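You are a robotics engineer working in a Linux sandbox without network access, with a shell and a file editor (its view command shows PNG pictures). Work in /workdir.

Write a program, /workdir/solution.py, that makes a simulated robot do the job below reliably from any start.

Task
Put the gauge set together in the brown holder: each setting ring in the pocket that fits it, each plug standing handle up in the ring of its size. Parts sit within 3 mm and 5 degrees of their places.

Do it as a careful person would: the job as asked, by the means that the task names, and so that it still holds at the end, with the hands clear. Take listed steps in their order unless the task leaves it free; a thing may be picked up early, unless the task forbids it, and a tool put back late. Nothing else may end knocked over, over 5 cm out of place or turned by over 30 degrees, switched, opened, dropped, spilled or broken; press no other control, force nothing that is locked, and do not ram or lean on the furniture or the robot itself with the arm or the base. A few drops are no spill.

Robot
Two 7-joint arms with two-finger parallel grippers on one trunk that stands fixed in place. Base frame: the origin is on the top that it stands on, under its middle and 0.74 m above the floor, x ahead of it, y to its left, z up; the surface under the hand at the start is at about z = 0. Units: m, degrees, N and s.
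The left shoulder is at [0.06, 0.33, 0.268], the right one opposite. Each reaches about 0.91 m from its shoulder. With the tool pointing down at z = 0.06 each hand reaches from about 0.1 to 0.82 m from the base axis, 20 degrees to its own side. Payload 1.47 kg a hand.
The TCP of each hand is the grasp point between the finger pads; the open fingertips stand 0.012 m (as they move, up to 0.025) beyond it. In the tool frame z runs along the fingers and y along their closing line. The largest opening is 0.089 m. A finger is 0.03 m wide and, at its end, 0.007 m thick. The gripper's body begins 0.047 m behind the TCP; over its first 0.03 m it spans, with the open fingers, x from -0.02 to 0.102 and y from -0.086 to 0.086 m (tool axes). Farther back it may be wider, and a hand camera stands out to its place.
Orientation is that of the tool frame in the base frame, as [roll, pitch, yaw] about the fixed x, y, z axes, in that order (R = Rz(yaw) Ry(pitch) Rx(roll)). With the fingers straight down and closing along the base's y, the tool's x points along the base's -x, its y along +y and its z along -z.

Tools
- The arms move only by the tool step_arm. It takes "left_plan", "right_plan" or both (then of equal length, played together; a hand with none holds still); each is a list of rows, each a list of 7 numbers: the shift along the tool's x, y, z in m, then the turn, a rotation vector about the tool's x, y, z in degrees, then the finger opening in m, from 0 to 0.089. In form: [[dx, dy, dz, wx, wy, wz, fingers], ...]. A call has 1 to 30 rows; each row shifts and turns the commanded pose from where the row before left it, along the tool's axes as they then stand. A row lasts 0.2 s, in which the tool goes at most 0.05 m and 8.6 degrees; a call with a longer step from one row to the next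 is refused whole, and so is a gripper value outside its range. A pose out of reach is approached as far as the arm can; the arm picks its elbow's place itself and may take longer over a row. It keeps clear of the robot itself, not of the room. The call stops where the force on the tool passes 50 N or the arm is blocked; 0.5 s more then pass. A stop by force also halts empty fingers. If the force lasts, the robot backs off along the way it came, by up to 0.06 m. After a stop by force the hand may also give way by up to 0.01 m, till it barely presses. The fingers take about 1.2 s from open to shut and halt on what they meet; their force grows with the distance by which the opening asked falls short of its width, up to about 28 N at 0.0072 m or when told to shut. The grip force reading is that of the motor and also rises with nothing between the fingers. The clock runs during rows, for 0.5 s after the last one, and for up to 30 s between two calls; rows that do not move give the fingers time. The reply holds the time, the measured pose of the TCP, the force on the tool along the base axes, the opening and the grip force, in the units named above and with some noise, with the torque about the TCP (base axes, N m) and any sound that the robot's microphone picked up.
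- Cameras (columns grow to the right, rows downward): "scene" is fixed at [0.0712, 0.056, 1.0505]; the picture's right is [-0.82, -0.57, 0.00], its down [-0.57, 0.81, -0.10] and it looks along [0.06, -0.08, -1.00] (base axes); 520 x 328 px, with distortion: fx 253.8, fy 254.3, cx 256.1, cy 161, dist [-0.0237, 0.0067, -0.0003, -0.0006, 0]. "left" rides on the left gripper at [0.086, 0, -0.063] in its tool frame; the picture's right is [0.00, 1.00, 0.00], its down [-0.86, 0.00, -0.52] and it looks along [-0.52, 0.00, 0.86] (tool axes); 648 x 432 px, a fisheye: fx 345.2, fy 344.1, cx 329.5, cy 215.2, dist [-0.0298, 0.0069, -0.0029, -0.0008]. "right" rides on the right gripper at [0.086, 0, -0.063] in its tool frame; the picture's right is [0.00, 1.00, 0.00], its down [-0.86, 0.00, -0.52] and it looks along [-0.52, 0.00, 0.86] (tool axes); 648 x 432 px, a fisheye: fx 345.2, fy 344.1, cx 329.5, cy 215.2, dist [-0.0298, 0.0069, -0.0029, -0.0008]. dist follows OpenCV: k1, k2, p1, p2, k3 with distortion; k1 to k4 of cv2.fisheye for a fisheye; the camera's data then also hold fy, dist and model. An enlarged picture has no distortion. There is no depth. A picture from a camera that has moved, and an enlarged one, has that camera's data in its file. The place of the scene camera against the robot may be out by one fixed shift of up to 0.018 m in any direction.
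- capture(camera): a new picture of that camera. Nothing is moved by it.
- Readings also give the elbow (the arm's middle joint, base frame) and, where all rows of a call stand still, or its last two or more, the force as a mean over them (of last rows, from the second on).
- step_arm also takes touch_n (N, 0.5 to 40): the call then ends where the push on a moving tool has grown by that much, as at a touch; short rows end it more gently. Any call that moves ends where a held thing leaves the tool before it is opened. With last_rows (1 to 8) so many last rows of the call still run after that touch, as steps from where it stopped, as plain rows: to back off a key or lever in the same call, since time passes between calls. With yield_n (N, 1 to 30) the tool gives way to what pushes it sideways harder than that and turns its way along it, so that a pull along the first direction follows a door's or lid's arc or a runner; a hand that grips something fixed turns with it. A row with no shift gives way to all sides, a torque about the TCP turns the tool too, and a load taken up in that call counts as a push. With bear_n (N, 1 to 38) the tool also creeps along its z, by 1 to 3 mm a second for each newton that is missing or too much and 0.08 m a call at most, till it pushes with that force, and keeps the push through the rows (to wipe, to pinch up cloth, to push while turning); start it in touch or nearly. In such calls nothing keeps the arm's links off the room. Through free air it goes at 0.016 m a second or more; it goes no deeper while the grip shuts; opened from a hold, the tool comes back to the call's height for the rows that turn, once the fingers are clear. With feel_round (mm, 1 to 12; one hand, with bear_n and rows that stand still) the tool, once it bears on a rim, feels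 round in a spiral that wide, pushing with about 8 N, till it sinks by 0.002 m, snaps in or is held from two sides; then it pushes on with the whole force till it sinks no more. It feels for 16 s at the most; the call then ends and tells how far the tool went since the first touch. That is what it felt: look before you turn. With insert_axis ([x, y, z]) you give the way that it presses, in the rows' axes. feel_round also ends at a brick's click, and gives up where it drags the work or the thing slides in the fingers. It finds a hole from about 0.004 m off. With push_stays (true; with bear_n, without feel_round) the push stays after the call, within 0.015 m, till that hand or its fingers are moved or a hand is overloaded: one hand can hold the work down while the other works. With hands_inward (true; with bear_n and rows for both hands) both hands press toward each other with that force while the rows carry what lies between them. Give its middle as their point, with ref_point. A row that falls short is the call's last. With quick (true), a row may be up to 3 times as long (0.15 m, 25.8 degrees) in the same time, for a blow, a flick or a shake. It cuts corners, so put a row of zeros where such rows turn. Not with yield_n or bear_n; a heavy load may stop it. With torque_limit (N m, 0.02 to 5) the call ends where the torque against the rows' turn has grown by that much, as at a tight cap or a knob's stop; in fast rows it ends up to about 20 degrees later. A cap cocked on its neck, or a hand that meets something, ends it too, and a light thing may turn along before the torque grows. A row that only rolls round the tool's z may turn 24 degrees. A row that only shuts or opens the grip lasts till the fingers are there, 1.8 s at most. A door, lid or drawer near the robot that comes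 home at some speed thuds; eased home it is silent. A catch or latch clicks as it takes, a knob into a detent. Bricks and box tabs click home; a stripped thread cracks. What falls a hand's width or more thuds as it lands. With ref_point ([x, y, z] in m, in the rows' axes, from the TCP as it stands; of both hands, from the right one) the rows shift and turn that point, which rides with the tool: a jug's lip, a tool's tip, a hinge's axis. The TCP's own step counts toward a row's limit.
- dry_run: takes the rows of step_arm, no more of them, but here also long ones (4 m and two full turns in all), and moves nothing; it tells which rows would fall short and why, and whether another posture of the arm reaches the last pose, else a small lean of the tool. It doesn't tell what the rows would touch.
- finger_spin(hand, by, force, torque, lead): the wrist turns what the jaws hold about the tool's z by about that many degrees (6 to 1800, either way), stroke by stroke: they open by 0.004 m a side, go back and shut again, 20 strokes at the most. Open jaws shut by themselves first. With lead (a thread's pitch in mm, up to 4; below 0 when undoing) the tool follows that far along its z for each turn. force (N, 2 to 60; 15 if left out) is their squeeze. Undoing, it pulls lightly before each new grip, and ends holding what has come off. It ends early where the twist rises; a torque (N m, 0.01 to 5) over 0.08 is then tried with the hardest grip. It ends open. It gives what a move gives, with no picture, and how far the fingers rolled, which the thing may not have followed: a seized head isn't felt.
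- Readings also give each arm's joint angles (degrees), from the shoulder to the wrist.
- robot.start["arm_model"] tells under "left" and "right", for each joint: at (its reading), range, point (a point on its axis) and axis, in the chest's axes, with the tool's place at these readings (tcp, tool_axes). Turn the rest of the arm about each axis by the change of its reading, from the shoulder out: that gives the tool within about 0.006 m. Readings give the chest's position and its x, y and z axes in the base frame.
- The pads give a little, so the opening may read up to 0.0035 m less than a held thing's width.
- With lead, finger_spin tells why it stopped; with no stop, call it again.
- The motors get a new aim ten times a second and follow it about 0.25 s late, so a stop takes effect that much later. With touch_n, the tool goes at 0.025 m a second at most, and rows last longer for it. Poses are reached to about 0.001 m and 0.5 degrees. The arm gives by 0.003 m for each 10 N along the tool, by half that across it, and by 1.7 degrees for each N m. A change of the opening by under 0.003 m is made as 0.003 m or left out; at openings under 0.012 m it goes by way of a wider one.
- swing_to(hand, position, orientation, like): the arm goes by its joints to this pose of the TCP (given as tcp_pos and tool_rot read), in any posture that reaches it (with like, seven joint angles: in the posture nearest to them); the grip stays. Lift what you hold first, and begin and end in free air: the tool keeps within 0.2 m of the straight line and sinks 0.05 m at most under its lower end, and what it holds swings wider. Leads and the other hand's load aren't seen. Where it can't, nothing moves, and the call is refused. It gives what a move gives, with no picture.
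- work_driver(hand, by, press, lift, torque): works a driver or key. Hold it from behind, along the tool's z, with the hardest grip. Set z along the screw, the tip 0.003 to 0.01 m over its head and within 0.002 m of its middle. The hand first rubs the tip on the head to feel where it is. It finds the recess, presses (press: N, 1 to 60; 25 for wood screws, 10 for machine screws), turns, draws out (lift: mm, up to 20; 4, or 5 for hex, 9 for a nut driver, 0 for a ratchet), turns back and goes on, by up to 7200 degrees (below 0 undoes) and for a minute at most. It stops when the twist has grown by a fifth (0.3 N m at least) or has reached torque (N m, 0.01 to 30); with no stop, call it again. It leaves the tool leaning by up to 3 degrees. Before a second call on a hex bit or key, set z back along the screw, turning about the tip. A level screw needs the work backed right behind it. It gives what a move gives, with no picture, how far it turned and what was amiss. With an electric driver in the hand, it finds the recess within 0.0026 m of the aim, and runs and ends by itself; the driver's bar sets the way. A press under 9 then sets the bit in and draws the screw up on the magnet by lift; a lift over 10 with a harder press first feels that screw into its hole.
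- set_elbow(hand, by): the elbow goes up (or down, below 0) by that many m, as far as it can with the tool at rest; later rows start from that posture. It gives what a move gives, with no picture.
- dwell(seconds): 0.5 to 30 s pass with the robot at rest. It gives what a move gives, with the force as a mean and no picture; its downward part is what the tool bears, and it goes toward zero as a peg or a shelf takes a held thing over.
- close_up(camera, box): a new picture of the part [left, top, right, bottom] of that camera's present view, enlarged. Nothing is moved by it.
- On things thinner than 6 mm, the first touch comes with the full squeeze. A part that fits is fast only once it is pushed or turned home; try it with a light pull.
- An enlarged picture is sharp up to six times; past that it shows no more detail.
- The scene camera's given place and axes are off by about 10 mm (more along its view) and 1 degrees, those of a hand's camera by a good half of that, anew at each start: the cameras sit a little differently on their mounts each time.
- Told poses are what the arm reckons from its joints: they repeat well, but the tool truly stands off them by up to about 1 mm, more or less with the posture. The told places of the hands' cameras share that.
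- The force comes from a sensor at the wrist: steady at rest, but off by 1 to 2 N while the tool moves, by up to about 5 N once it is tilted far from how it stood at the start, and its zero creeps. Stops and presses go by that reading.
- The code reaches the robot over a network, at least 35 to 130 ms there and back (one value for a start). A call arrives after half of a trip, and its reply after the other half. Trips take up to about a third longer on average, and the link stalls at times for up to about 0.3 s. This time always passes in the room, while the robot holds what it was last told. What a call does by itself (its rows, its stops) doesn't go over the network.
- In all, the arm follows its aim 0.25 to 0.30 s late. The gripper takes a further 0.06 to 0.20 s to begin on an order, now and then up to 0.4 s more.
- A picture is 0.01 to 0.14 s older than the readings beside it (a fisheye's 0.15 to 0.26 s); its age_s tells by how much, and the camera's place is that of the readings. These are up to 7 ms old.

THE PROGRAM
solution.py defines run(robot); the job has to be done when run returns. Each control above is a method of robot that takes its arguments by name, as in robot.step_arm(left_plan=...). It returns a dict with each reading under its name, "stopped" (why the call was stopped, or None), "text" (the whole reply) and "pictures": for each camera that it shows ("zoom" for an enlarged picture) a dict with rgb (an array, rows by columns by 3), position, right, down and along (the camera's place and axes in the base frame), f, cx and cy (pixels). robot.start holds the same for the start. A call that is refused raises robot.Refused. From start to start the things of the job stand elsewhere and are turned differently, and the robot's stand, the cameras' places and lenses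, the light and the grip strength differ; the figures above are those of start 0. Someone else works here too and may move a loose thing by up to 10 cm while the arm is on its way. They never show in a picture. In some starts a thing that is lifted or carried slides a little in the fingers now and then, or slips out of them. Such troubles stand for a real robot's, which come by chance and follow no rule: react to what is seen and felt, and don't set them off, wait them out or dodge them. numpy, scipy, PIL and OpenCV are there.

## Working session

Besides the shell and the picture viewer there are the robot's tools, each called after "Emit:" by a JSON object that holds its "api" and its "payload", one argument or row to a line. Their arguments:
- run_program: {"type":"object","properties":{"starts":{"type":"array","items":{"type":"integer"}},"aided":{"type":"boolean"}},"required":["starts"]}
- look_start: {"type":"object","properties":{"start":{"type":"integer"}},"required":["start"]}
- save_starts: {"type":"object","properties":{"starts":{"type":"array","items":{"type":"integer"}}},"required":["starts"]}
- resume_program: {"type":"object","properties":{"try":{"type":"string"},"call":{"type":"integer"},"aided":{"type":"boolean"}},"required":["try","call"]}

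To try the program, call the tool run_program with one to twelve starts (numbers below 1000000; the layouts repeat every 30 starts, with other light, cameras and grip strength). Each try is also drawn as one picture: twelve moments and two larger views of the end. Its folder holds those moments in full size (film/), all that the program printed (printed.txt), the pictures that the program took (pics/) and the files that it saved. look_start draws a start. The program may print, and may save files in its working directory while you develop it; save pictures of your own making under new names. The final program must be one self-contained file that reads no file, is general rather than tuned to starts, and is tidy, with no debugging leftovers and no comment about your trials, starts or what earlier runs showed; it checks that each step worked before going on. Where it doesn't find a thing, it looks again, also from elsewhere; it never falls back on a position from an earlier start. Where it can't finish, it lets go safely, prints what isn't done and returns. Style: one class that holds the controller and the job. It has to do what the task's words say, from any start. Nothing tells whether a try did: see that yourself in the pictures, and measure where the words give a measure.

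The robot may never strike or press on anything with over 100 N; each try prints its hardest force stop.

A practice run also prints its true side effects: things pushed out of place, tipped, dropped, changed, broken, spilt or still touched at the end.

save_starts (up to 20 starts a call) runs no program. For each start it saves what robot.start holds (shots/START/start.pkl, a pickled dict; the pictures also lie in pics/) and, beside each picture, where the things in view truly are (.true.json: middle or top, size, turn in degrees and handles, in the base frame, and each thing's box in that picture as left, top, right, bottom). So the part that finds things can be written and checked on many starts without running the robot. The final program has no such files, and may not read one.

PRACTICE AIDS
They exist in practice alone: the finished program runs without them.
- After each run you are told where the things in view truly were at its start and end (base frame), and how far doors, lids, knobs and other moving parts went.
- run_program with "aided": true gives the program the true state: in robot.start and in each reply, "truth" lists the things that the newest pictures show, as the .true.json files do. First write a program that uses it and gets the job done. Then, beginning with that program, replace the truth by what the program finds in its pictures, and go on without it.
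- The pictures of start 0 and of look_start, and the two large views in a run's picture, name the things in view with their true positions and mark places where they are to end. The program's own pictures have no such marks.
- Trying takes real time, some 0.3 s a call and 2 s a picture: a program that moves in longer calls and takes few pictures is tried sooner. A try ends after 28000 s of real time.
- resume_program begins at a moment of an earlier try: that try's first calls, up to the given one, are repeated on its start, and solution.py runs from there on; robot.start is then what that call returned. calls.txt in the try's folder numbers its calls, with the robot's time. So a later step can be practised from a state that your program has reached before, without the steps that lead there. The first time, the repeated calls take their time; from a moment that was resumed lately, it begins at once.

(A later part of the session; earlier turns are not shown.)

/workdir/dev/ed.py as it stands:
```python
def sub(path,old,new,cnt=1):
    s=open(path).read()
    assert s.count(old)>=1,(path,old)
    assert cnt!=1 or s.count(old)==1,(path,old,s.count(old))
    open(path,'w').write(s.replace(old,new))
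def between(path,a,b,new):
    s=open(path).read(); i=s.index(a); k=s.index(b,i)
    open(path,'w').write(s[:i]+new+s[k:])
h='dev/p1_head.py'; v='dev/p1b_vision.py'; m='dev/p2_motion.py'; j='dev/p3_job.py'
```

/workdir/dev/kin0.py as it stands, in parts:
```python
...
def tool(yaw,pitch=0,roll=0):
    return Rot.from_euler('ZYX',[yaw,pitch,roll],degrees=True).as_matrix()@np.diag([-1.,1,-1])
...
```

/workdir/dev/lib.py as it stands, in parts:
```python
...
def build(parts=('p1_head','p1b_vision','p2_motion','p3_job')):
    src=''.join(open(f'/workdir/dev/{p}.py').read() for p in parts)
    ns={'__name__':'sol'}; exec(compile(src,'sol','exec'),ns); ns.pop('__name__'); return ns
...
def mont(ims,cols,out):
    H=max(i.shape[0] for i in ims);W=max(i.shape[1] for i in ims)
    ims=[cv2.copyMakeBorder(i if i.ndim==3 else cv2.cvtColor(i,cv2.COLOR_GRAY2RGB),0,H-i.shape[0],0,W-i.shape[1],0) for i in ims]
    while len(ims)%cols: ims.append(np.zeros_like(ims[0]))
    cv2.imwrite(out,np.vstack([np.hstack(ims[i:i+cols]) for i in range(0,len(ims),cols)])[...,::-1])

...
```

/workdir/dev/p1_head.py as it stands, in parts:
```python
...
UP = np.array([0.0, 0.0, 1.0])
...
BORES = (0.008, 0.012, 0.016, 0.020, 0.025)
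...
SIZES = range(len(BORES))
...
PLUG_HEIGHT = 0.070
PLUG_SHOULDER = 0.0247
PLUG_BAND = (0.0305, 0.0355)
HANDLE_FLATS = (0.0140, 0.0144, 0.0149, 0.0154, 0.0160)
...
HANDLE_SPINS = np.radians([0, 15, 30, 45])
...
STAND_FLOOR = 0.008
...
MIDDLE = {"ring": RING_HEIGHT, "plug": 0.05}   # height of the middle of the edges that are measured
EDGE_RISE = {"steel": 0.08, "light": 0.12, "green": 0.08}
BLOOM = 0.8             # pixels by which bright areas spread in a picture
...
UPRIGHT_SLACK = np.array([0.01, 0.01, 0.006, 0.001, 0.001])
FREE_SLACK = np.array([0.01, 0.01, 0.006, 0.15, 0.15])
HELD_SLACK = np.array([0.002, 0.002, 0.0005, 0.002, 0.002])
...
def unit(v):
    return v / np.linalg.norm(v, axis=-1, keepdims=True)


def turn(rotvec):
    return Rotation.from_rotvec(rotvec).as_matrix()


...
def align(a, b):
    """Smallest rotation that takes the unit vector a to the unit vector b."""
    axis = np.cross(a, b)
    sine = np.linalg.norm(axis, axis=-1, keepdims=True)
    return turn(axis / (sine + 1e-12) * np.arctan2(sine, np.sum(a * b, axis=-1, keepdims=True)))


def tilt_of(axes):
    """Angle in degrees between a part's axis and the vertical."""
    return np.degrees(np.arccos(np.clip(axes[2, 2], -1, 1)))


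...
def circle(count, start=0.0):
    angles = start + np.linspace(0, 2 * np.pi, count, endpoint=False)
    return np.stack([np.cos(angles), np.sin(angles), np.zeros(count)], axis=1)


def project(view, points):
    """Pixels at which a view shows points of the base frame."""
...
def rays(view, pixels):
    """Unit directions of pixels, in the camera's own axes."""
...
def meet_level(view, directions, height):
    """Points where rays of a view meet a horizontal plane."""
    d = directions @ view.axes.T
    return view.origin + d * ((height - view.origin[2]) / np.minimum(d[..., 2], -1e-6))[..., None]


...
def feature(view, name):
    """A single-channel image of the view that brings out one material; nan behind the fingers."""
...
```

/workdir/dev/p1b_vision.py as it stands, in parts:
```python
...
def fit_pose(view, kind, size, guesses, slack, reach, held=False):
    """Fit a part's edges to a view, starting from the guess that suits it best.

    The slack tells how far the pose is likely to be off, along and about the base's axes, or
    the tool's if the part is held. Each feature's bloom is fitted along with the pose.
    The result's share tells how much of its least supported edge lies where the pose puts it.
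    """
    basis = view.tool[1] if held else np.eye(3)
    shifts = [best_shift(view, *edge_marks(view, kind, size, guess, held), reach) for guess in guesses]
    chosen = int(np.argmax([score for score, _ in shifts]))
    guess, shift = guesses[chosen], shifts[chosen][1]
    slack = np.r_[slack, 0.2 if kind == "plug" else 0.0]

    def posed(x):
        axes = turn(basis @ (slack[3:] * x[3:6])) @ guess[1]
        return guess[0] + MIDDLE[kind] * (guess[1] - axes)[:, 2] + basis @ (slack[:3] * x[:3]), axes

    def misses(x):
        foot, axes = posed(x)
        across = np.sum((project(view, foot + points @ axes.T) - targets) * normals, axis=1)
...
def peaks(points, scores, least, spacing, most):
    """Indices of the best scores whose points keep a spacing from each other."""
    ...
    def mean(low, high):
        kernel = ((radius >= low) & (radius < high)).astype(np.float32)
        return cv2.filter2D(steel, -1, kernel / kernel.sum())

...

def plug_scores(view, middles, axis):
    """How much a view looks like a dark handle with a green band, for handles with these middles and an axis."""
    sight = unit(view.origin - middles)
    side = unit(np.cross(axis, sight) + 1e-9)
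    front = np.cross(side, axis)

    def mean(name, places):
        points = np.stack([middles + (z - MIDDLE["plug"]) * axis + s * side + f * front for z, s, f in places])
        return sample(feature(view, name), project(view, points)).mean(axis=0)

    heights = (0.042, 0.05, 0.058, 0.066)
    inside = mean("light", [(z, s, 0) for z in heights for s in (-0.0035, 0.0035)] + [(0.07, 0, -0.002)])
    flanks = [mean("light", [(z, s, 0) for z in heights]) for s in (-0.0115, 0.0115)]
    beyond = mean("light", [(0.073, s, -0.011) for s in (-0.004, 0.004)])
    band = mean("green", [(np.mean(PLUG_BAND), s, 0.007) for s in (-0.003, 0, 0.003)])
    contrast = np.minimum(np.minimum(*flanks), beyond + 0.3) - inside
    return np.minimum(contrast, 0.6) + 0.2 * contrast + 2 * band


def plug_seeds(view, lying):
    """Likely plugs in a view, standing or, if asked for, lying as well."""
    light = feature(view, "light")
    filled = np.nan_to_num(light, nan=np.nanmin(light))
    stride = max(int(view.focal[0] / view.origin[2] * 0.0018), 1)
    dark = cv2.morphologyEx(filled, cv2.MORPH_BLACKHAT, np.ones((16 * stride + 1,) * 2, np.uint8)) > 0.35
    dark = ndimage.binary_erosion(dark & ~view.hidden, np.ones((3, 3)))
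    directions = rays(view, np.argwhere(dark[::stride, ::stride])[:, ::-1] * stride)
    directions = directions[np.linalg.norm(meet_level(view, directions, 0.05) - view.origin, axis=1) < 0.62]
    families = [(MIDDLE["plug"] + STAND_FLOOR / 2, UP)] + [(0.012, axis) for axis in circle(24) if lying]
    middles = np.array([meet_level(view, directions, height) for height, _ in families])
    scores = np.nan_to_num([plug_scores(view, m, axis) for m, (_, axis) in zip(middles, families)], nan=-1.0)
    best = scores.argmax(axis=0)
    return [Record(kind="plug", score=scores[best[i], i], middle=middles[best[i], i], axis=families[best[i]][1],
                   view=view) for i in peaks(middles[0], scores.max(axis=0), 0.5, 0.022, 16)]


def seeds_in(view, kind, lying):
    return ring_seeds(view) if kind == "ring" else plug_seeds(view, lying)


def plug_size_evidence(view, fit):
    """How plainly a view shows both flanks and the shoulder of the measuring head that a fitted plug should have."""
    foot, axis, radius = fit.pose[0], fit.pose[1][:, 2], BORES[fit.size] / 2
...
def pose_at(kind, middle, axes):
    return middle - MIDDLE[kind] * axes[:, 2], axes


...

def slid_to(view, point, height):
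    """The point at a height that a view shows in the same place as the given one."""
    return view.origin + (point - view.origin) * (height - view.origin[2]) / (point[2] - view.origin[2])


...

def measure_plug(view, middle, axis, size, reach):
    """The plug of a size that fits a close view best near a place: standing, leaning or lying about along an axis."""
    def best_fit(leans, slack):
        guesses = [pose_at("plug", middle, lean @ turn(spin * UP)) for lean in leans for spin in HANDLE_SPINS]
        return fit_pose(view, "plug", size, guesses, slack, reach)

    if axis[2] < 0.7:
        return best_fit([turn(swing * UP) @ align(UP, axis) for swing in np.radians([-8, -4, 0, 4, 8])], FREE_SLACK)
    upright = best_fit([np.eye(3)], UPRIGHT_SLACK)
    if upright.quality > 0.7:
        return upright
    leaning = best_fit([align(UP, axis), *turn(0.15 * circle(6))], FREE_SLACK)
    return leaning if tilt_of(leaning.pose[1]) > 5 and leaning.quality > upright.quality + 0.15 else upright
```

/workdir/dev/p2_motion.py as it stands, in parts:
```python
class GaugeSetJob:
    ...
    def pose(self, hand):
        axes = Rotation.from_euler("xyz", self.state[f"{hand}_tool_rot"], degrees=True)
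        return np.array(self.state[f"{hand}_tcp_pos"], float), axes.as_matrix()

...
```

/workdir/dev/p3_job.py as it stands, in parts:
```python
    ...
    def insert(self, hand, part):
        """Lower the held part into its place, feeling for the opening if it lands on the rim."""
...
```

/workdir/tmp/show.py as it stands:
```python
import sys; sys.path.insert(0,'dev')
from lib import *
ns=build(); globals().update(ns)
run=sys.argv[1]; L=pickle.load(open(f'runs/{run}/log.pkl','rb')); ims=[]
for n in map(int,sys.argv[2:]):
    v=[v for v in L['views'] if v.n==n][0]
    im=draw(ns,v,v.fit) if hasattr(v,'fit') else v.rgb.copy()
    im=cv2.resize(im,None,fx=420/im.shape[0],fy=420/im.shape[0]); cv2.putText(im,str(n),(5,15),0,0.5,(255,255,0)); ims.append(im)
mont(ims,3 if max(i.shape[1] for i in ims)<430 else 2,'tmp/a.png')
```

```bash
cd /workdir && cat > tmp/t31.py <<'E'
import sys; sys.path.insert(0,'dev')
from lib import *
ns=build(); globals().update(ns)
import time
for r in sys.argv[1:]:
    L=pickle.load(open(f'runs/{r}/log.pkl','rb'))
    for v in L['views']:
        if v.dist is None: continue
        T=[t for t in v.truth if 'plug' in t['name']]
        if not any(t['tilt']>45 for t in T): continue
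        t0=time.time(); S=plug_seeds(v,True); dt=time.time()-t0
        used=set(); line=f'{r} {v.n} {dt:.1f}s '
        for t in T:
            c=np.array(t['centre']); px=project(v,c)
            d=[np.linalg.norm(np.cross(c+(0.015*UP if t['tilt']<45 else 0)-v.origin,unit(s.middle-v.origin))) for s in S]
            near=[i for i in range(len(S)) if d[i]<0.025]; used|=set(near)
            if t['tilt']>45:
                hid=v.hidden[int(np.clip(px[1],0,431)),int(np.clip(px[0],0,647))]
                line+=f"| L d{np.linalg.norm(c-v.origin):.2f} {'HID' if hid else ''} "+' '.join(f'{S[i].score:.2f}{"u" if S[i].axis[2]>.5 else ""}' for i in near)
        line+=' || false '+' '.join(f'{S[i].score:.2f}{"u" if S[i].axis[2]>.5 else ""}' for i in range(len(S)) if i not in used and S[i].score>0.75)
        print(line); v.features={}
E
python3 tmp/t31.py 015_start7 015_start12
```

```text
015_start7 342 0.1s | L d0.31  1.64 0.72 || false 1.06 0.91u 0.90 0.81u 0.80u
015_start7 347 0.1s | L d0.19  1.63 0.90 || false 1.15 0.84 0.81 0.80 0.77 0.76
015_start7 410 0.1s | L d0.30  0.86u || false 0.92 0.81u 0.80u
015_start7 415 0.0s | L d0.27 HID  || false 0.88 0.87
015_start7 422 0.1s | L d0.27  1.66 0.83 || false 0.89 0.85 0.77
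015_start7 429 0.1s | L d0.20  1.77 1.06 || false 1.10 0.85 0.85 0.79 0.78 0.77 0.76 0.76
015_start7 437 0.1s | L d0.20  1.85 1.25 || false 0.96 0.85u 0.84u
015_start7 445 0.1s | L d0.19  1.69 1.08 || false 0.86 0.82 0.80 0.79 0.77
015_start7 453 0.1s | L d0.20  1.34 0.94 || false 1.12 0.85 0.79 0.79 0.77 0.75
015_start7 461 0.1s | L d0.19  1.66u 1.10 || false 1.01 0.96u 0.85
015_start7 469 0.1s | L d0.22  1.79 1.30 || false 1.02 0.97 0.92 0.91 0.90 0.89 0.89 0.88 0.88 0.85 0.79
015_start7 477 0.0s | L d0.33   || false 
015_start7 484 0.1s | L d0.24  1.27u 0.76 || false 
015_start7 491 0.1s | L d0.33 HID  || false 0.87 0.78
015_start7 498 0.1s | L d0.22  1.75 1.08 || false 0.77 0.75
015_start7 506 0.1s | L d0.20  1.80 1.12 || false 0.99 0.99 0.97 0.92u 0.86u
015_start7 514 0.1s | L d0.20  1.82 0.83 || false 1.08 0.97 0.91 0.84u
015_start7 521 0.1s | L d0.25  1.62 || false 0.96 0.84u 0.76 0.76
015_start7 528 0.1s | L d0.30  1.64 || false 0.94 0.86
015_start7 535 0.1s | L d0.22  1.82 0.66 || false 1.17 0.92u 0.76u
015_start7 542 0.0s | L d0.29  1.79 || false 0.96 0.90 0.87 0.86
015_start7 548 0.1s | L d0.30  1.65 0.70 || false 0.85 0.83 0.83 0.81u
015_start7 553 0.1s | L d0.20  1.83 1.18 || false 0.88 0.85u 0.83u
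015_start7 561 0.1s | L d0.20  1.80 1.05 || false 1.13 0.92 0.84 0.79 0.78 0.75
015_start7 569 0.1s | L d0.20  1.68 1.07 || false 0.83 0.82 0.80 0.77
015_start7 577 0.1s | L d0.20  1.53 1.00 || false 1.10 0.84 0.81 0.78 0.77 0.76
015_start7 644 0.2s | L d0.32  1.47 1.08 || false 1.03 0.93u 0.90u 0.84 0.77
015_start7 649 0.1s | L d0.19  1.54 0.96 || false 
015_start7 657 0.1s | L d0.20  1.26 0.84 || false 0.79u
015_start7 665 0.1s | L d0.19  1.56 0.90 || false 
015_start7 673 0.1s | L d0.19  1.60 1.07 || false 0.98u 0.85u
015_start7 681 0.1s | L d0.20  1.58 1.24 || false 
015_start7 689 0.1s | L d0.20  1.37 1.13 || false 0.80
015_start7 697 0.1s | L d0.40 HID  || false 0.97 0.89 0.84
015_start7 704 0.1s | L d0.21  1.19 1.15 || false 0.96 0.77
015_start7 712 0.1s | L d0.51 HID  || false 1.14 0.78
015_start7 719 0.0s | L d0.48 HID  || false 0.85
015_start7 727 0.1s | L d0.25  1.84 0.73 || false 1.02 0.96 0.92u 0.86u
015_start7 734 0.1s | L d0.22  1.65 1.19 || false 0.85 0.79
015_start7 742 0.0s | L d0.50 HID  || false 1.14 1.03 0.78
015_start7 750 0.0s | L d0.43   || false 0.91 0.86 0.81
015_start7 757 0.0s | L d0.43   || false 0.91 0.87 0.84
015_start7 764 0.0s | L d0.49   || false 0.80
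015_start7 771 0.1s | L d0.24  1.82 1.59 || false 0.80 0.75
015_start7 779 0.1s | L d0.24  1.82 1.51 || false 1.15 0.93u 0.77u
015_start7 786 0.1s | L d0.24  1.80 1.50 || false 1.18 0.91u
015_start7 791 0.2s | L d0.31  1.14 1.04 || false 0.95u 0.86 0.85 0.84u 0.79 0.75
015_start7 796 0.1s | L d0.19  1.45 1.00 || false 0.76
015_start7 804 0.1s | L d0.20  1.11 0.93 || false 0.84u
015_start12 373 0.1s | L d0.34   || false 0.86u
015_start12 378 0.1s | L d0.44  1.58u 1.15 || false 1.42 1.02 0.89 0.86 0.76
015_start12 386 0.1s | L d0.21  1.27 0.73 || false 1.19 0.93 0.86 0.82
015_start12 393 0.1s | L d0.22  1.46 0.91 || false 1.05 0.90 0.89
015_start12 401 0.1s | L d0.21  1.33 0.76 || false 1.35 0.94 0.82 0.81
015_start12 479 0.1s | L d0.35  1.19 0.86 || false 0.85u 0.85
015_start12 484 0.1s | L d0.21  1.49 0.83 || false 1.32 1.30 1.03 0.96 0.86 0.78
015_start12 492 0.1s | L d0.33 HID  || false 0.85 0.82
015_start12 500 0.1s | L d0.37   || false 0.88u 0.84u
015_start12 507 0.1s | L d0.40  1.29 || false 0.97 0.92 0.75
015_start12 515 0.1s | L d0.35  1.51 0.85 || false 1.03 0.89 0.87 0.84 0.84 0.84 0.80 0.80
015_start12 575 0.2s | L d0.41 HID | L d0.31  0.79u || false 0.92u 0.76u
015_start12 580 0.1s | L d0.51  1.07| L d0.27  1.64 0.73 || false 1.20 0.77 0.77
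015_start12 588 0.1s | L d0.40 HID | L d0.21  1.59 1.17 || false 1.06 0.98 0.91 0.81 0.80 0.80 0.76 0.76 0.76 0.75
015_start12 596 0.1s | L d0.40 HID | L d0.21  1.49 1.19 || false 0.95 0.85 0.81u 0.77
015_start12 604 0.1s | L d0.30 HID | L d0.21  0.93 0.79 || false 1.09 0.80 0.76
015_start12 611 0.1s | L d0.36 HID | L d0.21  1.64 1.01 || false 1.12 0.85 0.79 0.79
015_start12 691 0.2s | L d0.40  1.42| L d0.31  0.84| L d0.33  1.47 1.09u || false 0.94u 0.86u
015_start12 696 0.1s | L d0.23  | L d0.26  1.32 0.82| L d0.21  1.64 1.25 || false 0.90 0.88 0.85
015_start12 704 0.1s | L d0.25  1.59 0.88| L d0.26  0.96| L d0.20  1.61 1.36 || false 0.85 0.78
015_start12 757 0.1s | L d0.39  | L d0.32  0.74 0.74| L d0.34  0.98 || false 
015_start12 762 0.1s | L d0.36  1.53 1.07| L d0.31  1.44 1.09| L d0.20  1.06 0.99 || false 1.08 0.82 0.80
015_start12 799 0.1s | L d0.26  | L d0.28  1.59 1.48| L d0.21  1.63 1.55 || false 1.11 0.86 0.84 0.81
015_start12 832 0.1s | L d0.30 HID | L d0.21  | L d0.20  1.41 1.20 || false 
```

```bash
cd /workdir && python3 tmp/show.py 015_start7 410 429 && cp tmp/a.png tmp/b.png && python3 tmp/show.py 015_start12 373 484 757 832 && python3 -c "
import cv2,numpy as np
cv2.imwrite('tmp/a.png',np.vstack([cv2.imread('tmp/b.png'),cv2.imread('tmp/a.png')]))"
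```

```text
(no output)
```

View /workdir/tmp/a.png

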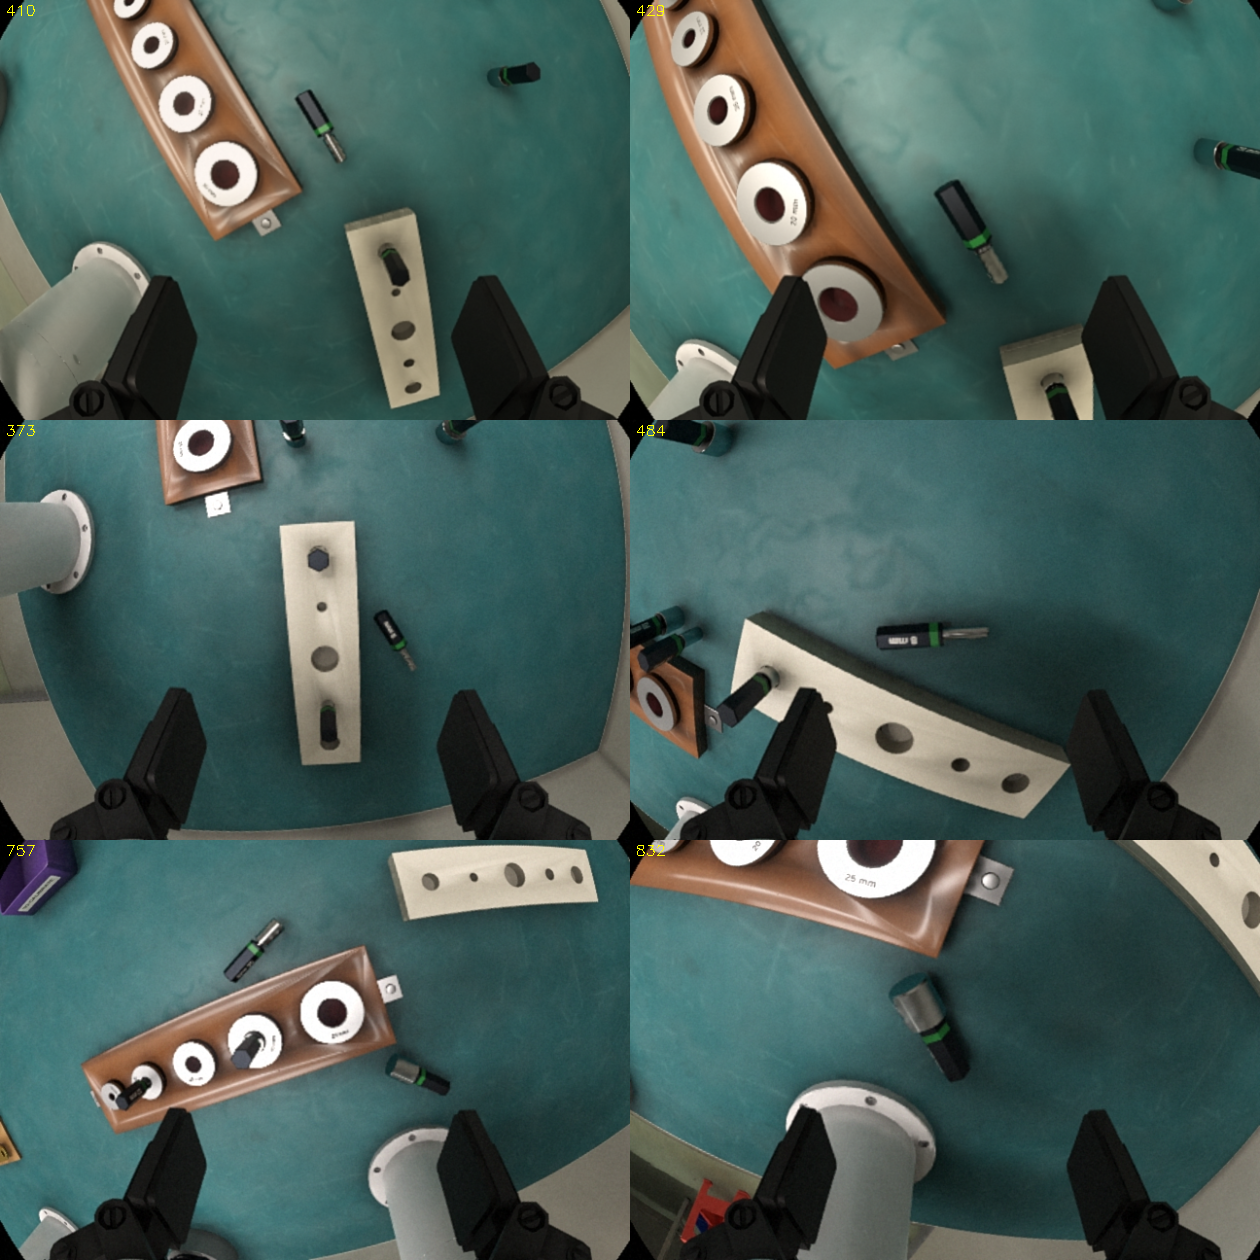

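```bash
cd /workdir && cat > tmp/t32.py <<'E'
import sys; sys.path.insert(0,'dev')
from lib import *
ns=build(); globals().update(ns)
ims=[]
for r,n in (('015_start7',410),('015_start12',373),('015_start12',757),('015_start12',575)):
    L=pickle.load(open(f'runs/{r}/log.pkl','rb'))
    view=v=[v for v in L['views'] if v.n==n][0]
    light = feature(view, "light")
    filled = np.nan_to_num(light, nan=np.nanmin(light))
    stride = max(int(view.focal[0] / view.origin[2] * 0.0018), 1)
    bh=cv2.morphologyEx(filled, cv2.MORPH_BLACKHAT, np.ones((16 * stride + 1,) * 2, np.uint8))
    print(stride,view.origin)
    ims+=[np.uint8(np.clip(bh,0,1)*255),np.uint8(np.clip(np.nan_to_num(feature(v,'green'))*2,0,1)*255)]
mont(ims,2,'tmp/a.png')
E
python3 tmp/t32.py
```

```text
2 [ 0.36390267 -0.29194458  0.30416163]
1 [ 0.36669335 -0.40007755  0.31663845]
1 [ 0.32481072 -0.29919824  0.31693582]
1 [ 0.38867939 -0.24897679  0.31653722]
```

View /workdir/tmp/a.png

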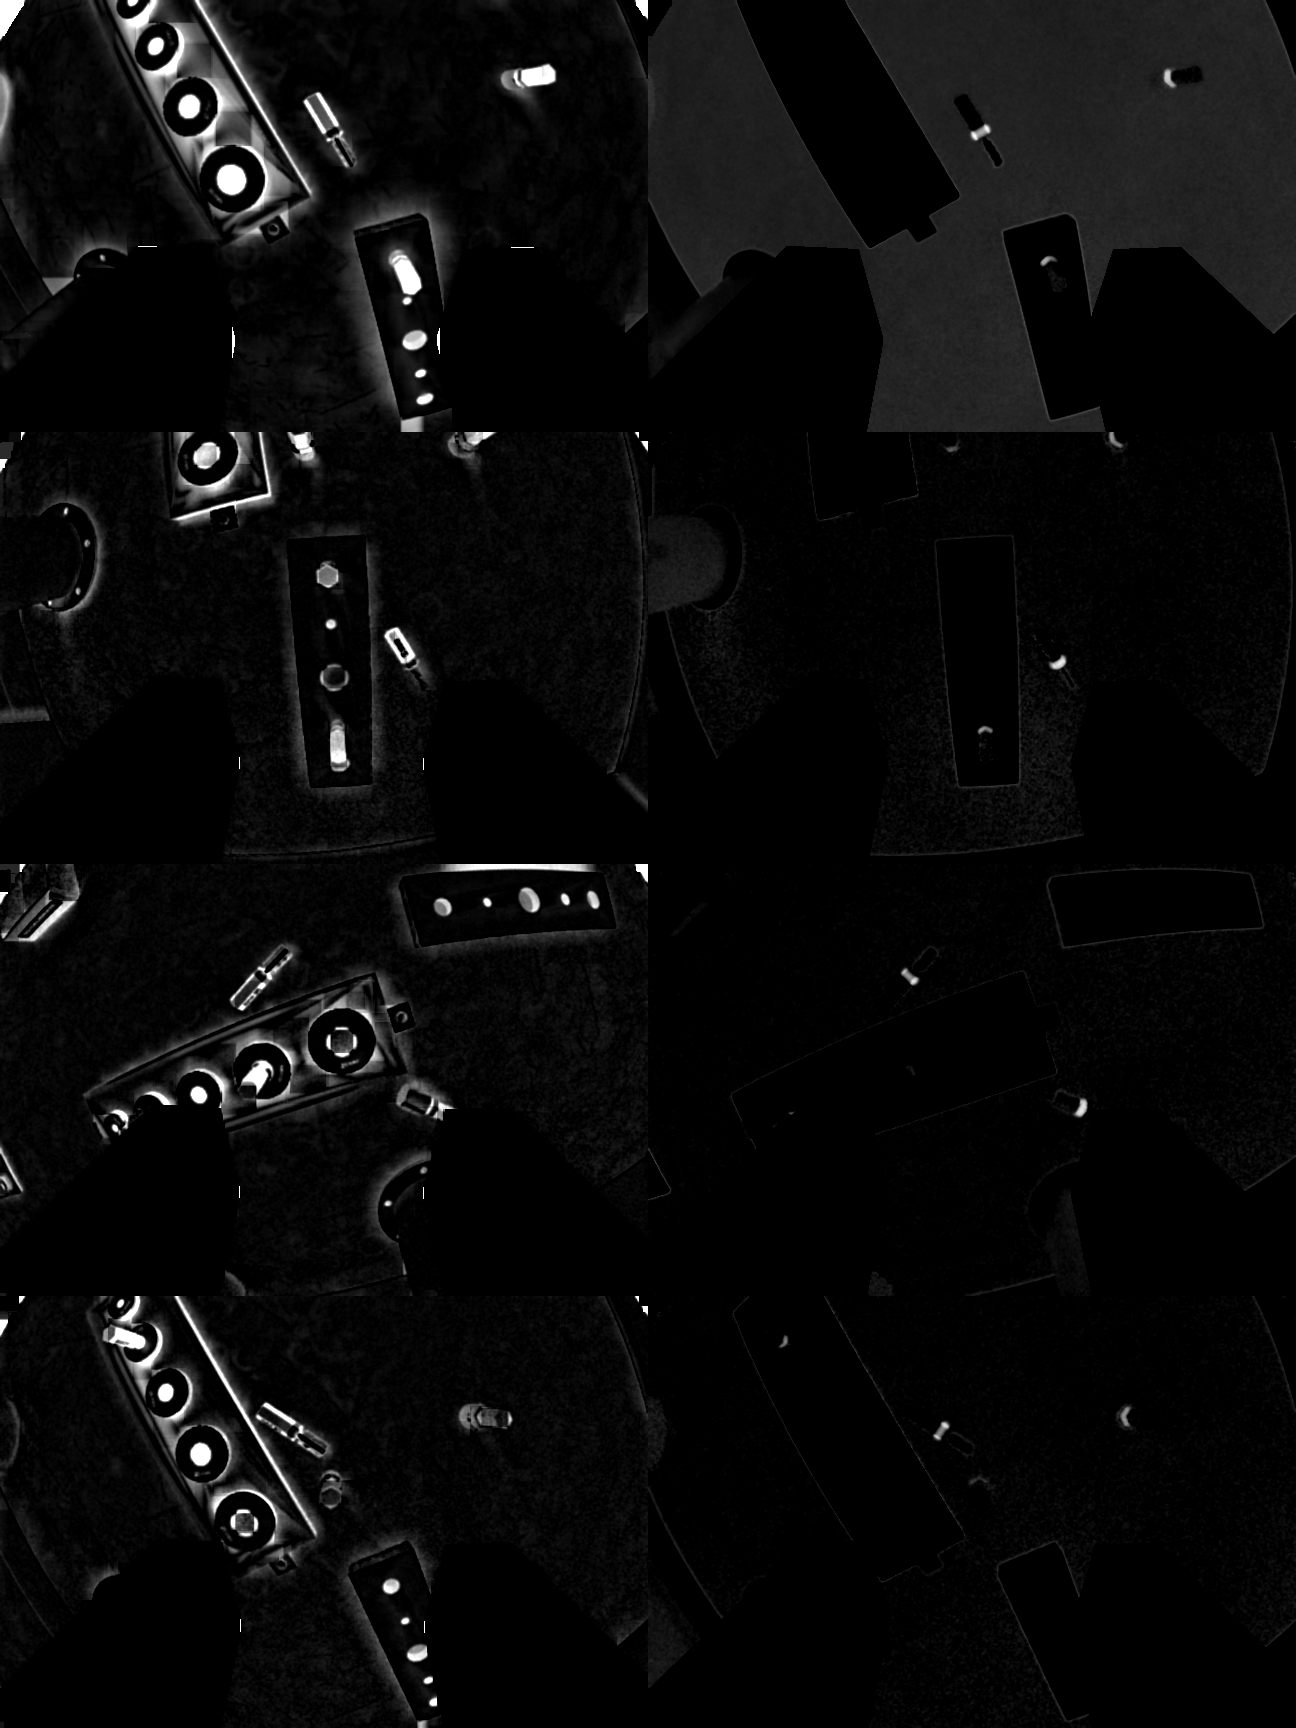

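```bash
cd /workdir && grep -n "left the tool" runs/*/trace.txt | cut -c1-260; grep -c "" runs/014_start15/calls.txt; grep -n "SLID" runs/014*/trace.txt | cut -c1-220 | head -30
```

```text
runs/011_start6/trace.txt:96:243  284.6    step_arm right {} [136.2, 0.4, 127.3] F [-0.2, -0.2, 0.4] w 0.0  4 (right hand): the held thing left the tool ['heard: thud'] 
runs/011_start6/trace.txt:97:243  284.6    !! the right hand did not arrive: stopped in row 4 (right hand): the held thing left the tool; the commanded pose is now the measured one
runs/011_start6/trace.txt:148:346  415.0    swing_to left {} [387.3, 63.7, 200.4] F [-1.2, -2.6, -0.1] w 0.0452 hand): the held thing left the tool ['heard: thud'] (array([ 71.,  41.,   0.,  68.,  -0.,  71., 131.]), [35.1, -7.5, 3.6, 130.0, 1.4, 57.3, 6.9])
runs/011_start6/trace.txt:149:346  415.0    !! the left hand was stopped on its way: stopped (left hand): the held thing left the tool; the commanded pose is now the measured one
runs/014_start15/trace.txt:159:349  421.6    step_arm left {} [339.1, 193.6, 118.4] F [0.4, 0.0, -0.2] w 0.0124  5 (left hand): the held thing left the tool [] 
runs/014_start15/trace.txt:160:349  421.6    !! the left hand did not arrive: stopped in row 5 (left hand): the held thing left the tool; the commanded pose is now the measured one
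runs/015_start12/trace.txt:127:306  364.3    step_arm right {} [260.7, 186.7, 124.1] F [0.4, -0.2, 0.3] w 0.0346  6 (right hand): the held thing left the tool [] 
runs/015_start12/trace.txt:128:306  364.3    !! the right hand did not arrive: stopped in row 6 (right hand): the held thing left the tool; the commanded pose is now the measured one
runs/015_start7/trace.txt:1184:1620 1731.9    step_arm right {} [564.8, -218.9, 153.3] F [0.3, -1.0, 0.3] w 0.0  5 (right hand): the held thing left the tool [] 
runs/015_start7/trace.txt:1185:1620 1731.9    !! the right hand did not arrive: stopped in row 5 (right hand): the held thing left the tool; the commanded pose is now the measured one
524
runs/014_start15/trace.txt:148:329  391.9    measure_grip -> [SLID 0.68 0.77] ring3 q0.77 sh[0.85 1.  ] at [223.7, -18.4, 29.0] tilt 1.3 err [-1.2, 0.4, -0.0] true tilt 0 size [0.05, 0.05] grip [-0.3, 0.1, 29.5] axis [1.
runs/014_start15/trace.txt:172:376  451.8    measure_grip -> [SLID 0.61 0.71] ring4 q0.71 sh[0.88 0.71] at [225.7, -93.1, 96.1] tilt 0.8 err [-1.3, -0.2, 0.1] true tilt 0 size [0.056, 0.056] grip [-0.2, -0.5, 29.3] axis 
runs/014_start15/trace.txt:246:503  619.5    measure_grip -> [SLID 0.85 0.94] plug4 q0.94 sh[0.98 1.  ] at [225.8, -91.4, 96.3] tilt 1.6 err [-1.2, -0.3, 1.2] true tilt 0 size [0.025, 0.025] grip [-0.3, 0.1, 64.7] axis [
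runs/014_start2/trace.txt:100:249  289.4    measure_grip -> [SLID 0.69 0.82] ring2 q0.82 sh[0.96 1.  ] at [275.5, -100.4, 94.8] tilt 1.7 err [0.5, 0.3, -0.2] true tilt 0 size [0.044, 0.044] grip [-0.9, -0.8, 31.6] axis [
runs/014_start2/trace.txt:126:303  359.0    measure_grip -> [SLID 0.72 0.81] ring4 q0.81 sh[0.98 0.96] at [275.9, -244.9, 94.3] tilt 0.9 err [1.0, -0.8, -0.7] true tilt 0 size [0.056, 0.056] grip [0.7, 1.2, 33.5] axis [-
runs/014_start25/trace.txt:100:250  277.6    measure_grip -> [SLID 0.71 0.79] ring2 q0.79 sh[1.   0.79] at [274.0, -49.8, 94.8] tilt 1.4 err [-0.9, -1.6, -0.2] true tilt 0 size [0.044, 0.044] grip [-0.5, -0.7, 31.8] axis
runs/014_start25/trace.txt:116:279  319.5    measure_grip -> [SLID 0.65 0.77] ring3 q0.77 sh[0.85 0.96] at [274.2, -116.4, 28.5] tilt 1.4 err [-0.7, 1.4, -0.5] true tilt 0 size [0.05, 0.05] grip [-0.8, 0.5, 29.8] axis [ 
runs/014_start26/trace.txt:74:200  224.7    measure_grip -> [SLID 0.76 0.85] ring0 q0.85 sh[1.   0.96] at [175.4, 61.9, 93.1] tilt 2.3 err [0.3, -1.7, -0.9] true tilt 0 size [0.032, 0.032] grip [-2.0, -0.2, 33.5] axis [2
runs/014_start26/trace.txt:92:235  265.4    measure_grip -> [SLID 0.69 0.79] ring1 q0.79 sh[0.85 1.  ] at [174.9, 11.6, 29.5] tilt 2.1 err [-0.0, 1.3, -0.5] true tilt 0 size [0.038, 0.038] grip [-1.3, 0.1, 33.0] axis [ 2
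runs/014_start26/trace.txt:104:259  299.0    measure_grip -> [SLID 0.77 0.85] ring2 q0.85 sh[0.98 1.  ] at [174.8, -50.5, 94.6] tilt 1.5 err [0.8, 1.3, -0.4] true tilt 0 size [0.044, 0.044] grip [-1.1, 0.0, 31.9] axis [1
runs/014_start26/trace.txt:121:294  345.4    measure_grip -> [SLID 0.69 0.78] ring3 q0.78 sh[0.88 1.  ] at [175.3, -118.5, 94.4] tilt 1.4 err [0.4, -0.3, -0.6] true tilt 0 size [0.05, 0.05] grip [-0.1, -0.2, 29.9] axis [
```

```bash
cd /workdir && cp -r dev tmp/dev_bak1 && cat > tmp/e1.py <<'E'
exec(open('dev/ed.py').read())
sub(v,'''    The slack tells how far the pose is likely to be off, along and about the base's axes, or
''','''    The slack tells how far the pose is likely to be off, along and about the part's axes, or
''')
sub(v,'''    basis = view.tool[1] if held else np.eye(3)
    shifts''','''    shifts''')
sub(v,'''    slack = np.r_[slack, 0.2''','''    basis = view.tool[1] if held else guess[1]
    slack = np.r_[slack, 0.2''')
sub(h,'''FREE_SLACK =''','''LYING_SLACK = np.array([0.01, 0.0004, 0.01, 0.015, 0.1])
FREE_SLACK =''')
between(v,'def plug_seeds','def seeds_in','''def plug_seeds(view, lying):
    """Likely plugs in a view: standing ones by their dark handles and, if asked for, lying ones by their bands."""
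    light, scale = feature(view, "light"), view.focal[0] / view.origin[2]
    kernel = np.ones((2 * int(0.017 * scale) + 1,) * 2, np.uint8)
    dark = cv2.morphologyEx(np.nan_to_num(light, nan=np.nanmin(light)), cv2.MORPH_BLACKHAT, kernel) > 0.35

    def places(mask, height):
        stride = max(int(0.0018 * scale), 1)
        points = meet_level(view, rays(view, np.argwhere(mask[::stride, ::stride])[:, ::-1] * stride), height)
        return points[np.linalg.norm(points - view.origin, axis=1) < 0.62]

    families = [(places(ndimage.binary_erosion(dark & ~view.hidden, np.ones((3, 3))), MIDDLE["plug"] + STAND_FLOOR / 2), UP)]
    if lying:
        bands = places(np.nan_to_num(feature(view, "green")) > 0.22, 0.009)
        families += [(bands + (MIDDLE["plug"] - np.mean(PLUG_BAND)) * axis, axis) for axis in circle(24)]
    middles = np.vstack([points for points, _ in families])
    axes = np.vstack([np.tile(axis, (len(points), 1)) for points, axis in families])
    scores = plug_scores(view, middles, axes)
    return [Record(kind="plug", score=scores[i], middle=middles[i], axis=axes[i], view=view)
            for i in peaks(meet_level(view, (middles - view.origin) @ view.axes, 0.05), scores, 0.5, 0.025, 16)]


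''')
sub(v,'''def plug_scores(view, middles, axis):
    """How much a view looks like a dark handle with a green band, for handles with these middles and an axis."""''','''def plug_scores(view, middles, axis):
    """How much a view looks like a dark handle with a green band, for handles with these middles and axes."""''')
between(v,'def measure_plug','ZZZZ' if False else '    return leaning if','''def lying_pose(view, size, middle, heading):
    """A plug that a view shows at a place and that rests on the table: on its handle, and on its head if that is thicker."""
    slope = max(BORES[size] - HANDLE_FLATS[size], 0) / 2 / (PLUG_HEIGHT - PLUG_SHOULDER)
    axis = unit(heading - slope * UP)
    side = np.cross(UP, heading)
    height = HANDLE_FLATS[size] / 2 + slope * (PLUG_HEIGHT - MIDDLE["plug"])
    return pose_at("plug", slid_to(view, middle, height), np.column_stack([side, np.cross(axis, side), axis]))


def measure_plug(view, middle, axis, size, reach):
    """The plug of a size that fits a close view best near a place: standing, leaning or lying about along an axis."""
    def best_fit(heights, leans, slack):
        guesses = [pose_at("plug", slid_to(view, middle, height), lean @ turn(spin * UP))
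                   for height in heights for lean in leans for spin in HANDLE_SPINS]
        return fit_pose(view, "plug", size, guesses, slack, reach)

    if axis[2] < 0.7:
        headings = turn(np.radians([-8, -4, 0, 4, 8])[:, None] * UP) @ unit(axis * [1, 1, 0])
        resting = fit_pose(view, "plug", size, [lying_pose(view, size, middle, h) for h in headings], LYING_SLACK, reach)
        return resting
    upright = best_fit([middle[2]], [np.eye(3)], UPRIGHT_SLACK)
    if upright.quality > 0.7:
        return upright
    leaning = best_fit([middle[2]], [align(UP, axis), *turn(0.15 * circle(6))], FREE_SLACK)
''')
E
python3 tmp/e1.py && python3 tmp/t31.py 015_start7 015_start12 | awk 'NR%2==1 || /start12/'
```

```text
015_start7 342 0.0s | L d0.31  1.64u 1.06 || false 1.06 0.91u 0.82 0.81u 0.80u
015_start7 410 0.0s | L d0.30  1.47 1.00 || false 0.93 0.81u 0.80u
015_start7 422 0.0s | L d0.27  1.11 0.82 || false 1.00
015_start7 437 0.0s | L d0.20  1.83 1.31 0.60 || false 0.90 0.85u 0.84u
015_start7 453 0.0s | L d0.20  1.42 0.94 || false 1.08 0.76u
015_start7 469 0.0s | L d0.22  1.82 1.44 || false 0.92
015_start7 484 0.0s | L d0.24  1.27u 0.91 || false 
015_start7 498 0.0s | L d0.22  1.60 0.94 0.53 || false 
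015_start7 514 0.0s | L d0.20  1.83 1.21 0.58 || false 0.86 0.84 0.84u
015_start7 528 0.0s | L d0.30  1.22 || false 0.96
015_start7 542 0.0s | L d0.29  1.81 || false 0.82u
015_start7 553 0.0s | L d0.20  1.82 1.29 0.57 || false 0.89 0.85u 0.83u
015_start7 569 0.0s | L d0.20  1.67 1.12 0.60 || false 
015_start7 644 0.0s | L d0.32  1.48 1.10 0.61 || false 1.02 0.93u 0.90u
015_start7 657 0.0s | L d0.20  1.31 0.99 0.76 || false 0.79u
015_start7 673 0.0s | L d0.19  1.61 1.10 || false 0.98u 0.85u
015_start7 689 0.0s | L d0.20  1.40 1.12 || false 
015_start7 704 0.0s | L d0.21  1.41 1.21 || false 0.83
015_start7 719 0.0s | L d0.48 HID  || false 0.84
015_start7 734 0.0s | L d0.22  1.58 1.17 || false 1.02 1.01
015_start7 750 0.0s | L d0.43   || false 
015_start7 764 0.0s | L d0.49   || false 
015_start7 779 0.0s | L d0.24  1.82 1.56 0.59 || false 0.98 0.93u 0.77u
015_start7 791 0.0s | L d0.31  1.37 1.06 0.77 || false 0.95u 0.84u 0.77 0.75u
015_start7 804 0.0s | L d0.20  1.33 0.95 0.80 || false 0.84u
015_start12 373 0.0s | L d0.34  1.47 0.89 0.65 || false 0.86u
015_start12 378 0.0s | L d0.44  1.58u || false 1.21 0.92 0.88 0.88
015_start12 386 0.0s | L d0.21  1.50 1.03 || false 0.98
015_start12 393 0.0s | L d0.22  1.32 1.05 || false 0.91
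015_start12 401 0.0s | L d0.21  1.42 0.83 0.59 || false 0.99
015_start12 479 0.0s | L d0.35  1.58 1.01 0.60 || false 0.92u 0.82u
015_start12 484 0.0s | L d0.21  1.46 0.96 || false 1.23 0.81
015_start12 492 0.0s | L d0.33 HID  || false 0.81u
015_start12 500 0.0s | L d0.37   || false 0.88u 0.84u
015_start12 507 0.0s | L d0.40  0.73 0.57u || false 0.94 0.86
015_start12 515 0.0s | L d0.35  1.28 0.84 || false 0.96 0.85
015_start12 575 0.0s | L d0.41 HID | L d0.31  1.28 0.77 0.60 || false 0.92u 0.85u 0.76u
015_start12 580 0.0s | L d0.51  0.84| L d0.27  1.21 0.96 || false 1.30
015_start12 588 0.0s | L d0.40 HID | L d0.21  1.64 1.18 || false 0.87 0.76
015_start12 596 0.0s | L d0.40 HID | L d0.21  1.51 1.24 0.56 || false 0.88 0.81u 0.76
015_start12 604 0.0s | L d0.30 HID | L d0.21  1.14 0.95 || false 0.80
015_start12 611 0.0s | L d0.36 HID | L d0.21  1.64 1.04 || false 0.82 0.80
015_start12 691 0.0s | L d0.40  1.52 0.95 0.50| L d0.31  1.26 0.84 0.71| L d0.33  1.54 1.29 0.66 || false 0.94u 0.86u
015_start12 696 0.0s | L d0.23  | L d0.26  1.19 0.93| L d0.21  1.64 1.31 1.03u || false 0.78u
015_start12 704 0.0s | L d0.25  1.42 1.01| L d0.26  0.86| L d0.20  1.61 1.36 0.85 || false 
015_start12 757 0.0s | L d0.39  | L d0.32  1.25 0.95| L d0.34  1.02 0.72 || false 0.87u
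015_start12 762 0.0s | L d0.36  1.53 1.03| L d0.31  1.46 1.42| L d0.20  1.31 1.09 0.52 || false 0.77 0.75u
015_start12 799 0.0s | L d0.26  | L d0.28  1.53 1.51| L d0.21  1.65 1.52 0.71 || false 
015_start12 832 0.0s | L d0.30 HID | L d0.21  | L d0.20  1.42 1.23 || false 
```

```bash
cd /workdir && cat > tmp/e2.py <<'E'
exec(open('dev/ed.py').read())
sub(h,'''EDGE_RISE =''','''TO_BAND = MIDDLE["plug"] - np.mean(PLUG_BAND)
EDGE_RISE =''')
sub(v,'''(bands + (MIDDLE["plug"] - np.mean(PLUG_BAND)) * axis, axis)''','''(bands + TO_BAND * axis, axis)''')
sub(v,'''peaks(meet_level(view, (middles - view.origin) @ view.axes, 0.05), scores, 0.5, 0.025, 16)]''','''peaks(slid_to(view, middles - TO_BAND * axes, 0.04), scores, 0.5, 0.022, 16)]''')
sub(v,'''    """The point at a height that a view shows in the same place as the given one."""
    return view.origin + (point - view.origin) * (height - view.origin[2]) / (point[2] - view.origin[2])''','''    """The points at a height that a view shows in the same places as the given ones."""
    return meet_level(view, (points - view.origin) @ view.axes, height)''')
sub(v,'def slid_to(view, point, height)','def slid_to(view, points, height)')
sub(v,'''        headings = turn(np.radians([-8, -4, 0, 4, 8])[:, None] * UP) @ unit(axis * [1, 1, 0])
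        resting = fit_pose(view, "plug", size, [lying_pose(view, size, middle, h) for h in headings], LYING_SLACK, reach)
''','''        headings = turn(np.radians([-12, -8, -4, 0, 4, 8, 12])[:, None] * UP) @ unit(axis * [1, 1, 0])
        resting = max((fit_pose(view, "plug", size, [lying_pose(view, size, middle + TO_BAND * (h - axis), h)
                                                     for h in way * headings], LYING_SLACK, reach) for way in (1, -1)),
                      key=lambda fit: fit.quality)
''')
E
python3 tmp/e2.py
cat > tmp/t33.py <<'E'
import sys; sys.path.insert(0,'dev')
from lib import *
ns=build(); globals().update(ns)
np.set_printoptions(suppress=True,linewidth=200,precision=2)
import time
for r in sys.argv[1:]:
    L=pickle.load(open(f'runs/{r}/log.pkl','rb')); V=L['views']
    for w,v in zip(V,V[1:]):
        if w.dist is None or v.dist is not None or v.n!=w.n+1 or not hasattr(v,'fit') or v.fit.kind!='plug': continue
        T=[t for t in w.truth if 'plug' in t['name'] and t['tilt']>45]
        c=v.origin+v.axes[:,2]*0.2
        T=[t for t in T if np.linalg.norm(project(v,np.array(t['centre']))-np.array(v.rgb.shape[1::-1])/2)<v.rgb.shape[0]*0.35]
        if not T: continue
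        t=T[0]; c=np.array(t['centre'])
        S=[s for s in plug_seeds(w,True) if np.linalg.norm(np.cross(c-w.origin,unit(s.middle-w.origin)))<0.03]
        if not S: print(r,v.n,'no seed'); continue
        s=max(S,key=lambda s:s.score); t0=time.time()
        F=[measure_plug(v,s.middle,s.axis,k,0.008) for k in SIZES]; dt=time.time()-t0
        E=np.array([plug_size_evidence(v,f) for f in F])
        k=[i for i in SIZES if abs(max(BORES[i],HANDLE_FLATS[i])-t['size'][1])<0.0006 and abs(max(BORES[i],HANDLE_FLATS[i]*1.1547)-t['size'][0])<0.0006][0]
        f=F[k]; e=(f.pose[0]+0.035*f.pose[1][:,2]-c)*1000
        print(r[9:],v.n,f'{s.score:.2f}','u' if s.axis[2]>.5 else 'l',k,f'q{f.quality:.2f}',np.array(f.shares),'err',e.round(1),f'tilt {tilt_of(f.pose[1]):.0f}','E',E,'OK' if E.argmax()==k and E[k]>1.8*np.sort(E)[-2] else 'ok' if E.argmax()==k else 'BAD',f'{dt:.1f}s')
        v.features={};w.features={}
E
python3 tmp/t33.py 015_start7 015_start12
```

```text
7 348 1.60 l 0 q0.94 [1. 1.] err [-1.5 -0.8  0. ] tilt 90 E [0.6 0.  0.  0.  0. ] OK 0.3s
7 430 1.79 l 1 q0.83 [0.79 1.  ] err [-1.5 -0.7  0.1] tilt 90 E [0.29 0.29 0.01 0.01 0.  ] BAD 0.3s
7 438 1.83 l 1 q0.91 [0.98 1.  ] err [-1.1  0.   0.1] tilt 90 E [0.2  0.15 0.02 0.   0.  ] BAD 0.4s
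7 446 1.70 l 1 q0.96 [1. 1.] err [-2.2  0.2  0.2] tilt 90 E [0.37 0.19 0.02 0.01 0.01] BAD 0.3s
7 454 1.42 l 1 q0.86 [0.75 1.  ] err [-2.2  0.6  0.3] tilt 90 E [0.25 0.34 0.01 0.01 0.  ] ok 0.4s
7 462 1.66 u 1 q0.35 [0.58 0.  ] err [-3.  10.2 18.6] tilt 0 E [0.01 0.   0.01 0.01 0.  ] BAD 0.6s
7 470 1.82 l 1 q0.79 [0.74 1.  ] err [-2.5 -0.8  0.1] tilt 90 E [0.17 0.4  0.01 0.   0.  ] OK 0.3s
7 507 1.77 l 1 q0.93 [1. 1.] err [-1.1 -0.3  0.3] tilt 90 E [0.25 0.23 0.03 0.   0.  ] BAD 0.3s
7 554 1.82 l 1 q0.90 [0.95 1.  ] err [-1.1  0.1  0.1] tilt 90 E [0.22 0.13 0.01 0.   0.  ] BAD 0.4s
7 562 1.80 l 1 q0.83 [0.79 1.  ] err [-1.7 -0.5  0.1] tilt 90 E [0.28 0.26 0.01 0.01 0.  ] BAD 0.4s
7 570 1.67 l 1 q0.96 [1. 1.] err [-2.2  0.3  0.2] tilt 90 E [0.37 0.22 0.01 0.01 0.01] BAD 0.3s
7 578 1.35 l 1 q0.83 [0.67 1.  ] err [-2.2  0.5  0.3] tilt 90 E [0.3  0.36 0.01 0.01 0.01] ok 0.4s
7 650 1.54 l 2 q0.94 [1. 1.] err [-1.4  0.4 -0.1] tilt 91 E [0.   0.04 0.1  0.01 0.  ] OK 0.3s
7 658 1.31 l 2 q0.92 [0.98 1.  ] err [-2.2  0.6 -0.2] tilt 91 E [0.14 0.13 0.3  0.02 0.  ] OK 0.4s
7 666 1.46 l 2 q0.93 [1. 1.] err [-1.3 -0.2 -0.1] tilt 91 E [0.06 0.   0.12 0.02 0.  ] OK 0.3s
7 674 1.61 l 2 q0.94 [1. 1.] err [-2.5  0.3 -0.1] tilt 91 E [0.   0.04 0.23 0.   0.  ] OK 0.3s
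7 682 1.59 l 2 q0.95 [1. 1.] err [-1.4  0.5 -0.1] tilt 91 E [0.04 0.04 0.09 0.   0.  ] OK 0.3s
7 690 1.40 l 2 q0.83 [0.88 1.  ] err [-1.8  0.9  0.1] tilt 91 E [0.23 0.   0.2  0.03 0.  ] BAD 0.4s
7 797 1.49 l 2 q0.95 [1. 1.] err [-1.4  0.4 -0.1] tilt 91 E [0.04 0.04 0.1  0.   0.  ] OK 0.3s
7 805 1.33 l 2 q0.91 [0.95 1.  ] err [-2.4  0.7 -0.2] tilt 91 E [0.1  0.   0.53 0.02 0.  ] OK 0.3s
12 402 1.42 l 0 q0.96 [1. 1.] err [-1.4  0.6  0. ] tilt 90 E [0.34 0.01 0.01 0.01 0.01] OK 0.3s
12 485 1.46 l 0 q0.91 [0.88 1.  ] err [-1.3  1.   0. ] tilt 90 E [0.31 0.01 0.01 0.01 0.  ] OK 0.3s
12 597 1.51 l 2 q0.83 [0.79 1.  ] err [ 1.1 -2.7 -0.2] tilt 90 E [0.01 0.01 0.26 0.01 0.01] OK 0.3s
12 612 1.64 l 2 q0.85 [0.79 1.  ] err [ 1.  -2.6 -0.2] tilt 90 E [0.   0.   0.15 0.01 0.02] OK 0.3s
12 697 1.64 l 3 q0.90 [0.92 1.  ] err [-1.5  1.8 -0.5] tilt 93 E [0.06 0.04 0.05 0.03 0.01] BAD 0.3s
12 705 1.61 l 3 q0.88 [1. 1.] err [-0.5  1.8 -0.6] tilt 93 E [0.04 0.04 0.02 0.32 0.01] OK 0.3s
12 763 1.31 l 4 q0.94 [1. 1.] err [-0.9  0.8  0.5] tilt 95 E [0.11 0.02 0.06 0.06 0.39] OK 0.3s
12 800 1.65 l 4 q0.53 [0.42 0.96] err [-0.9  3.4  0.5] tilt 95 E [0.04 0.01 0.02 0.03 0.  ] BAD 0.3s
12 833 1.42 l 4 q0.81 [0.79 1.  ] err [-0.9 -0.5  0.7] tilt 96 E [0.01 0.   0.01 0.06 0.35] OK 0.3s
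```

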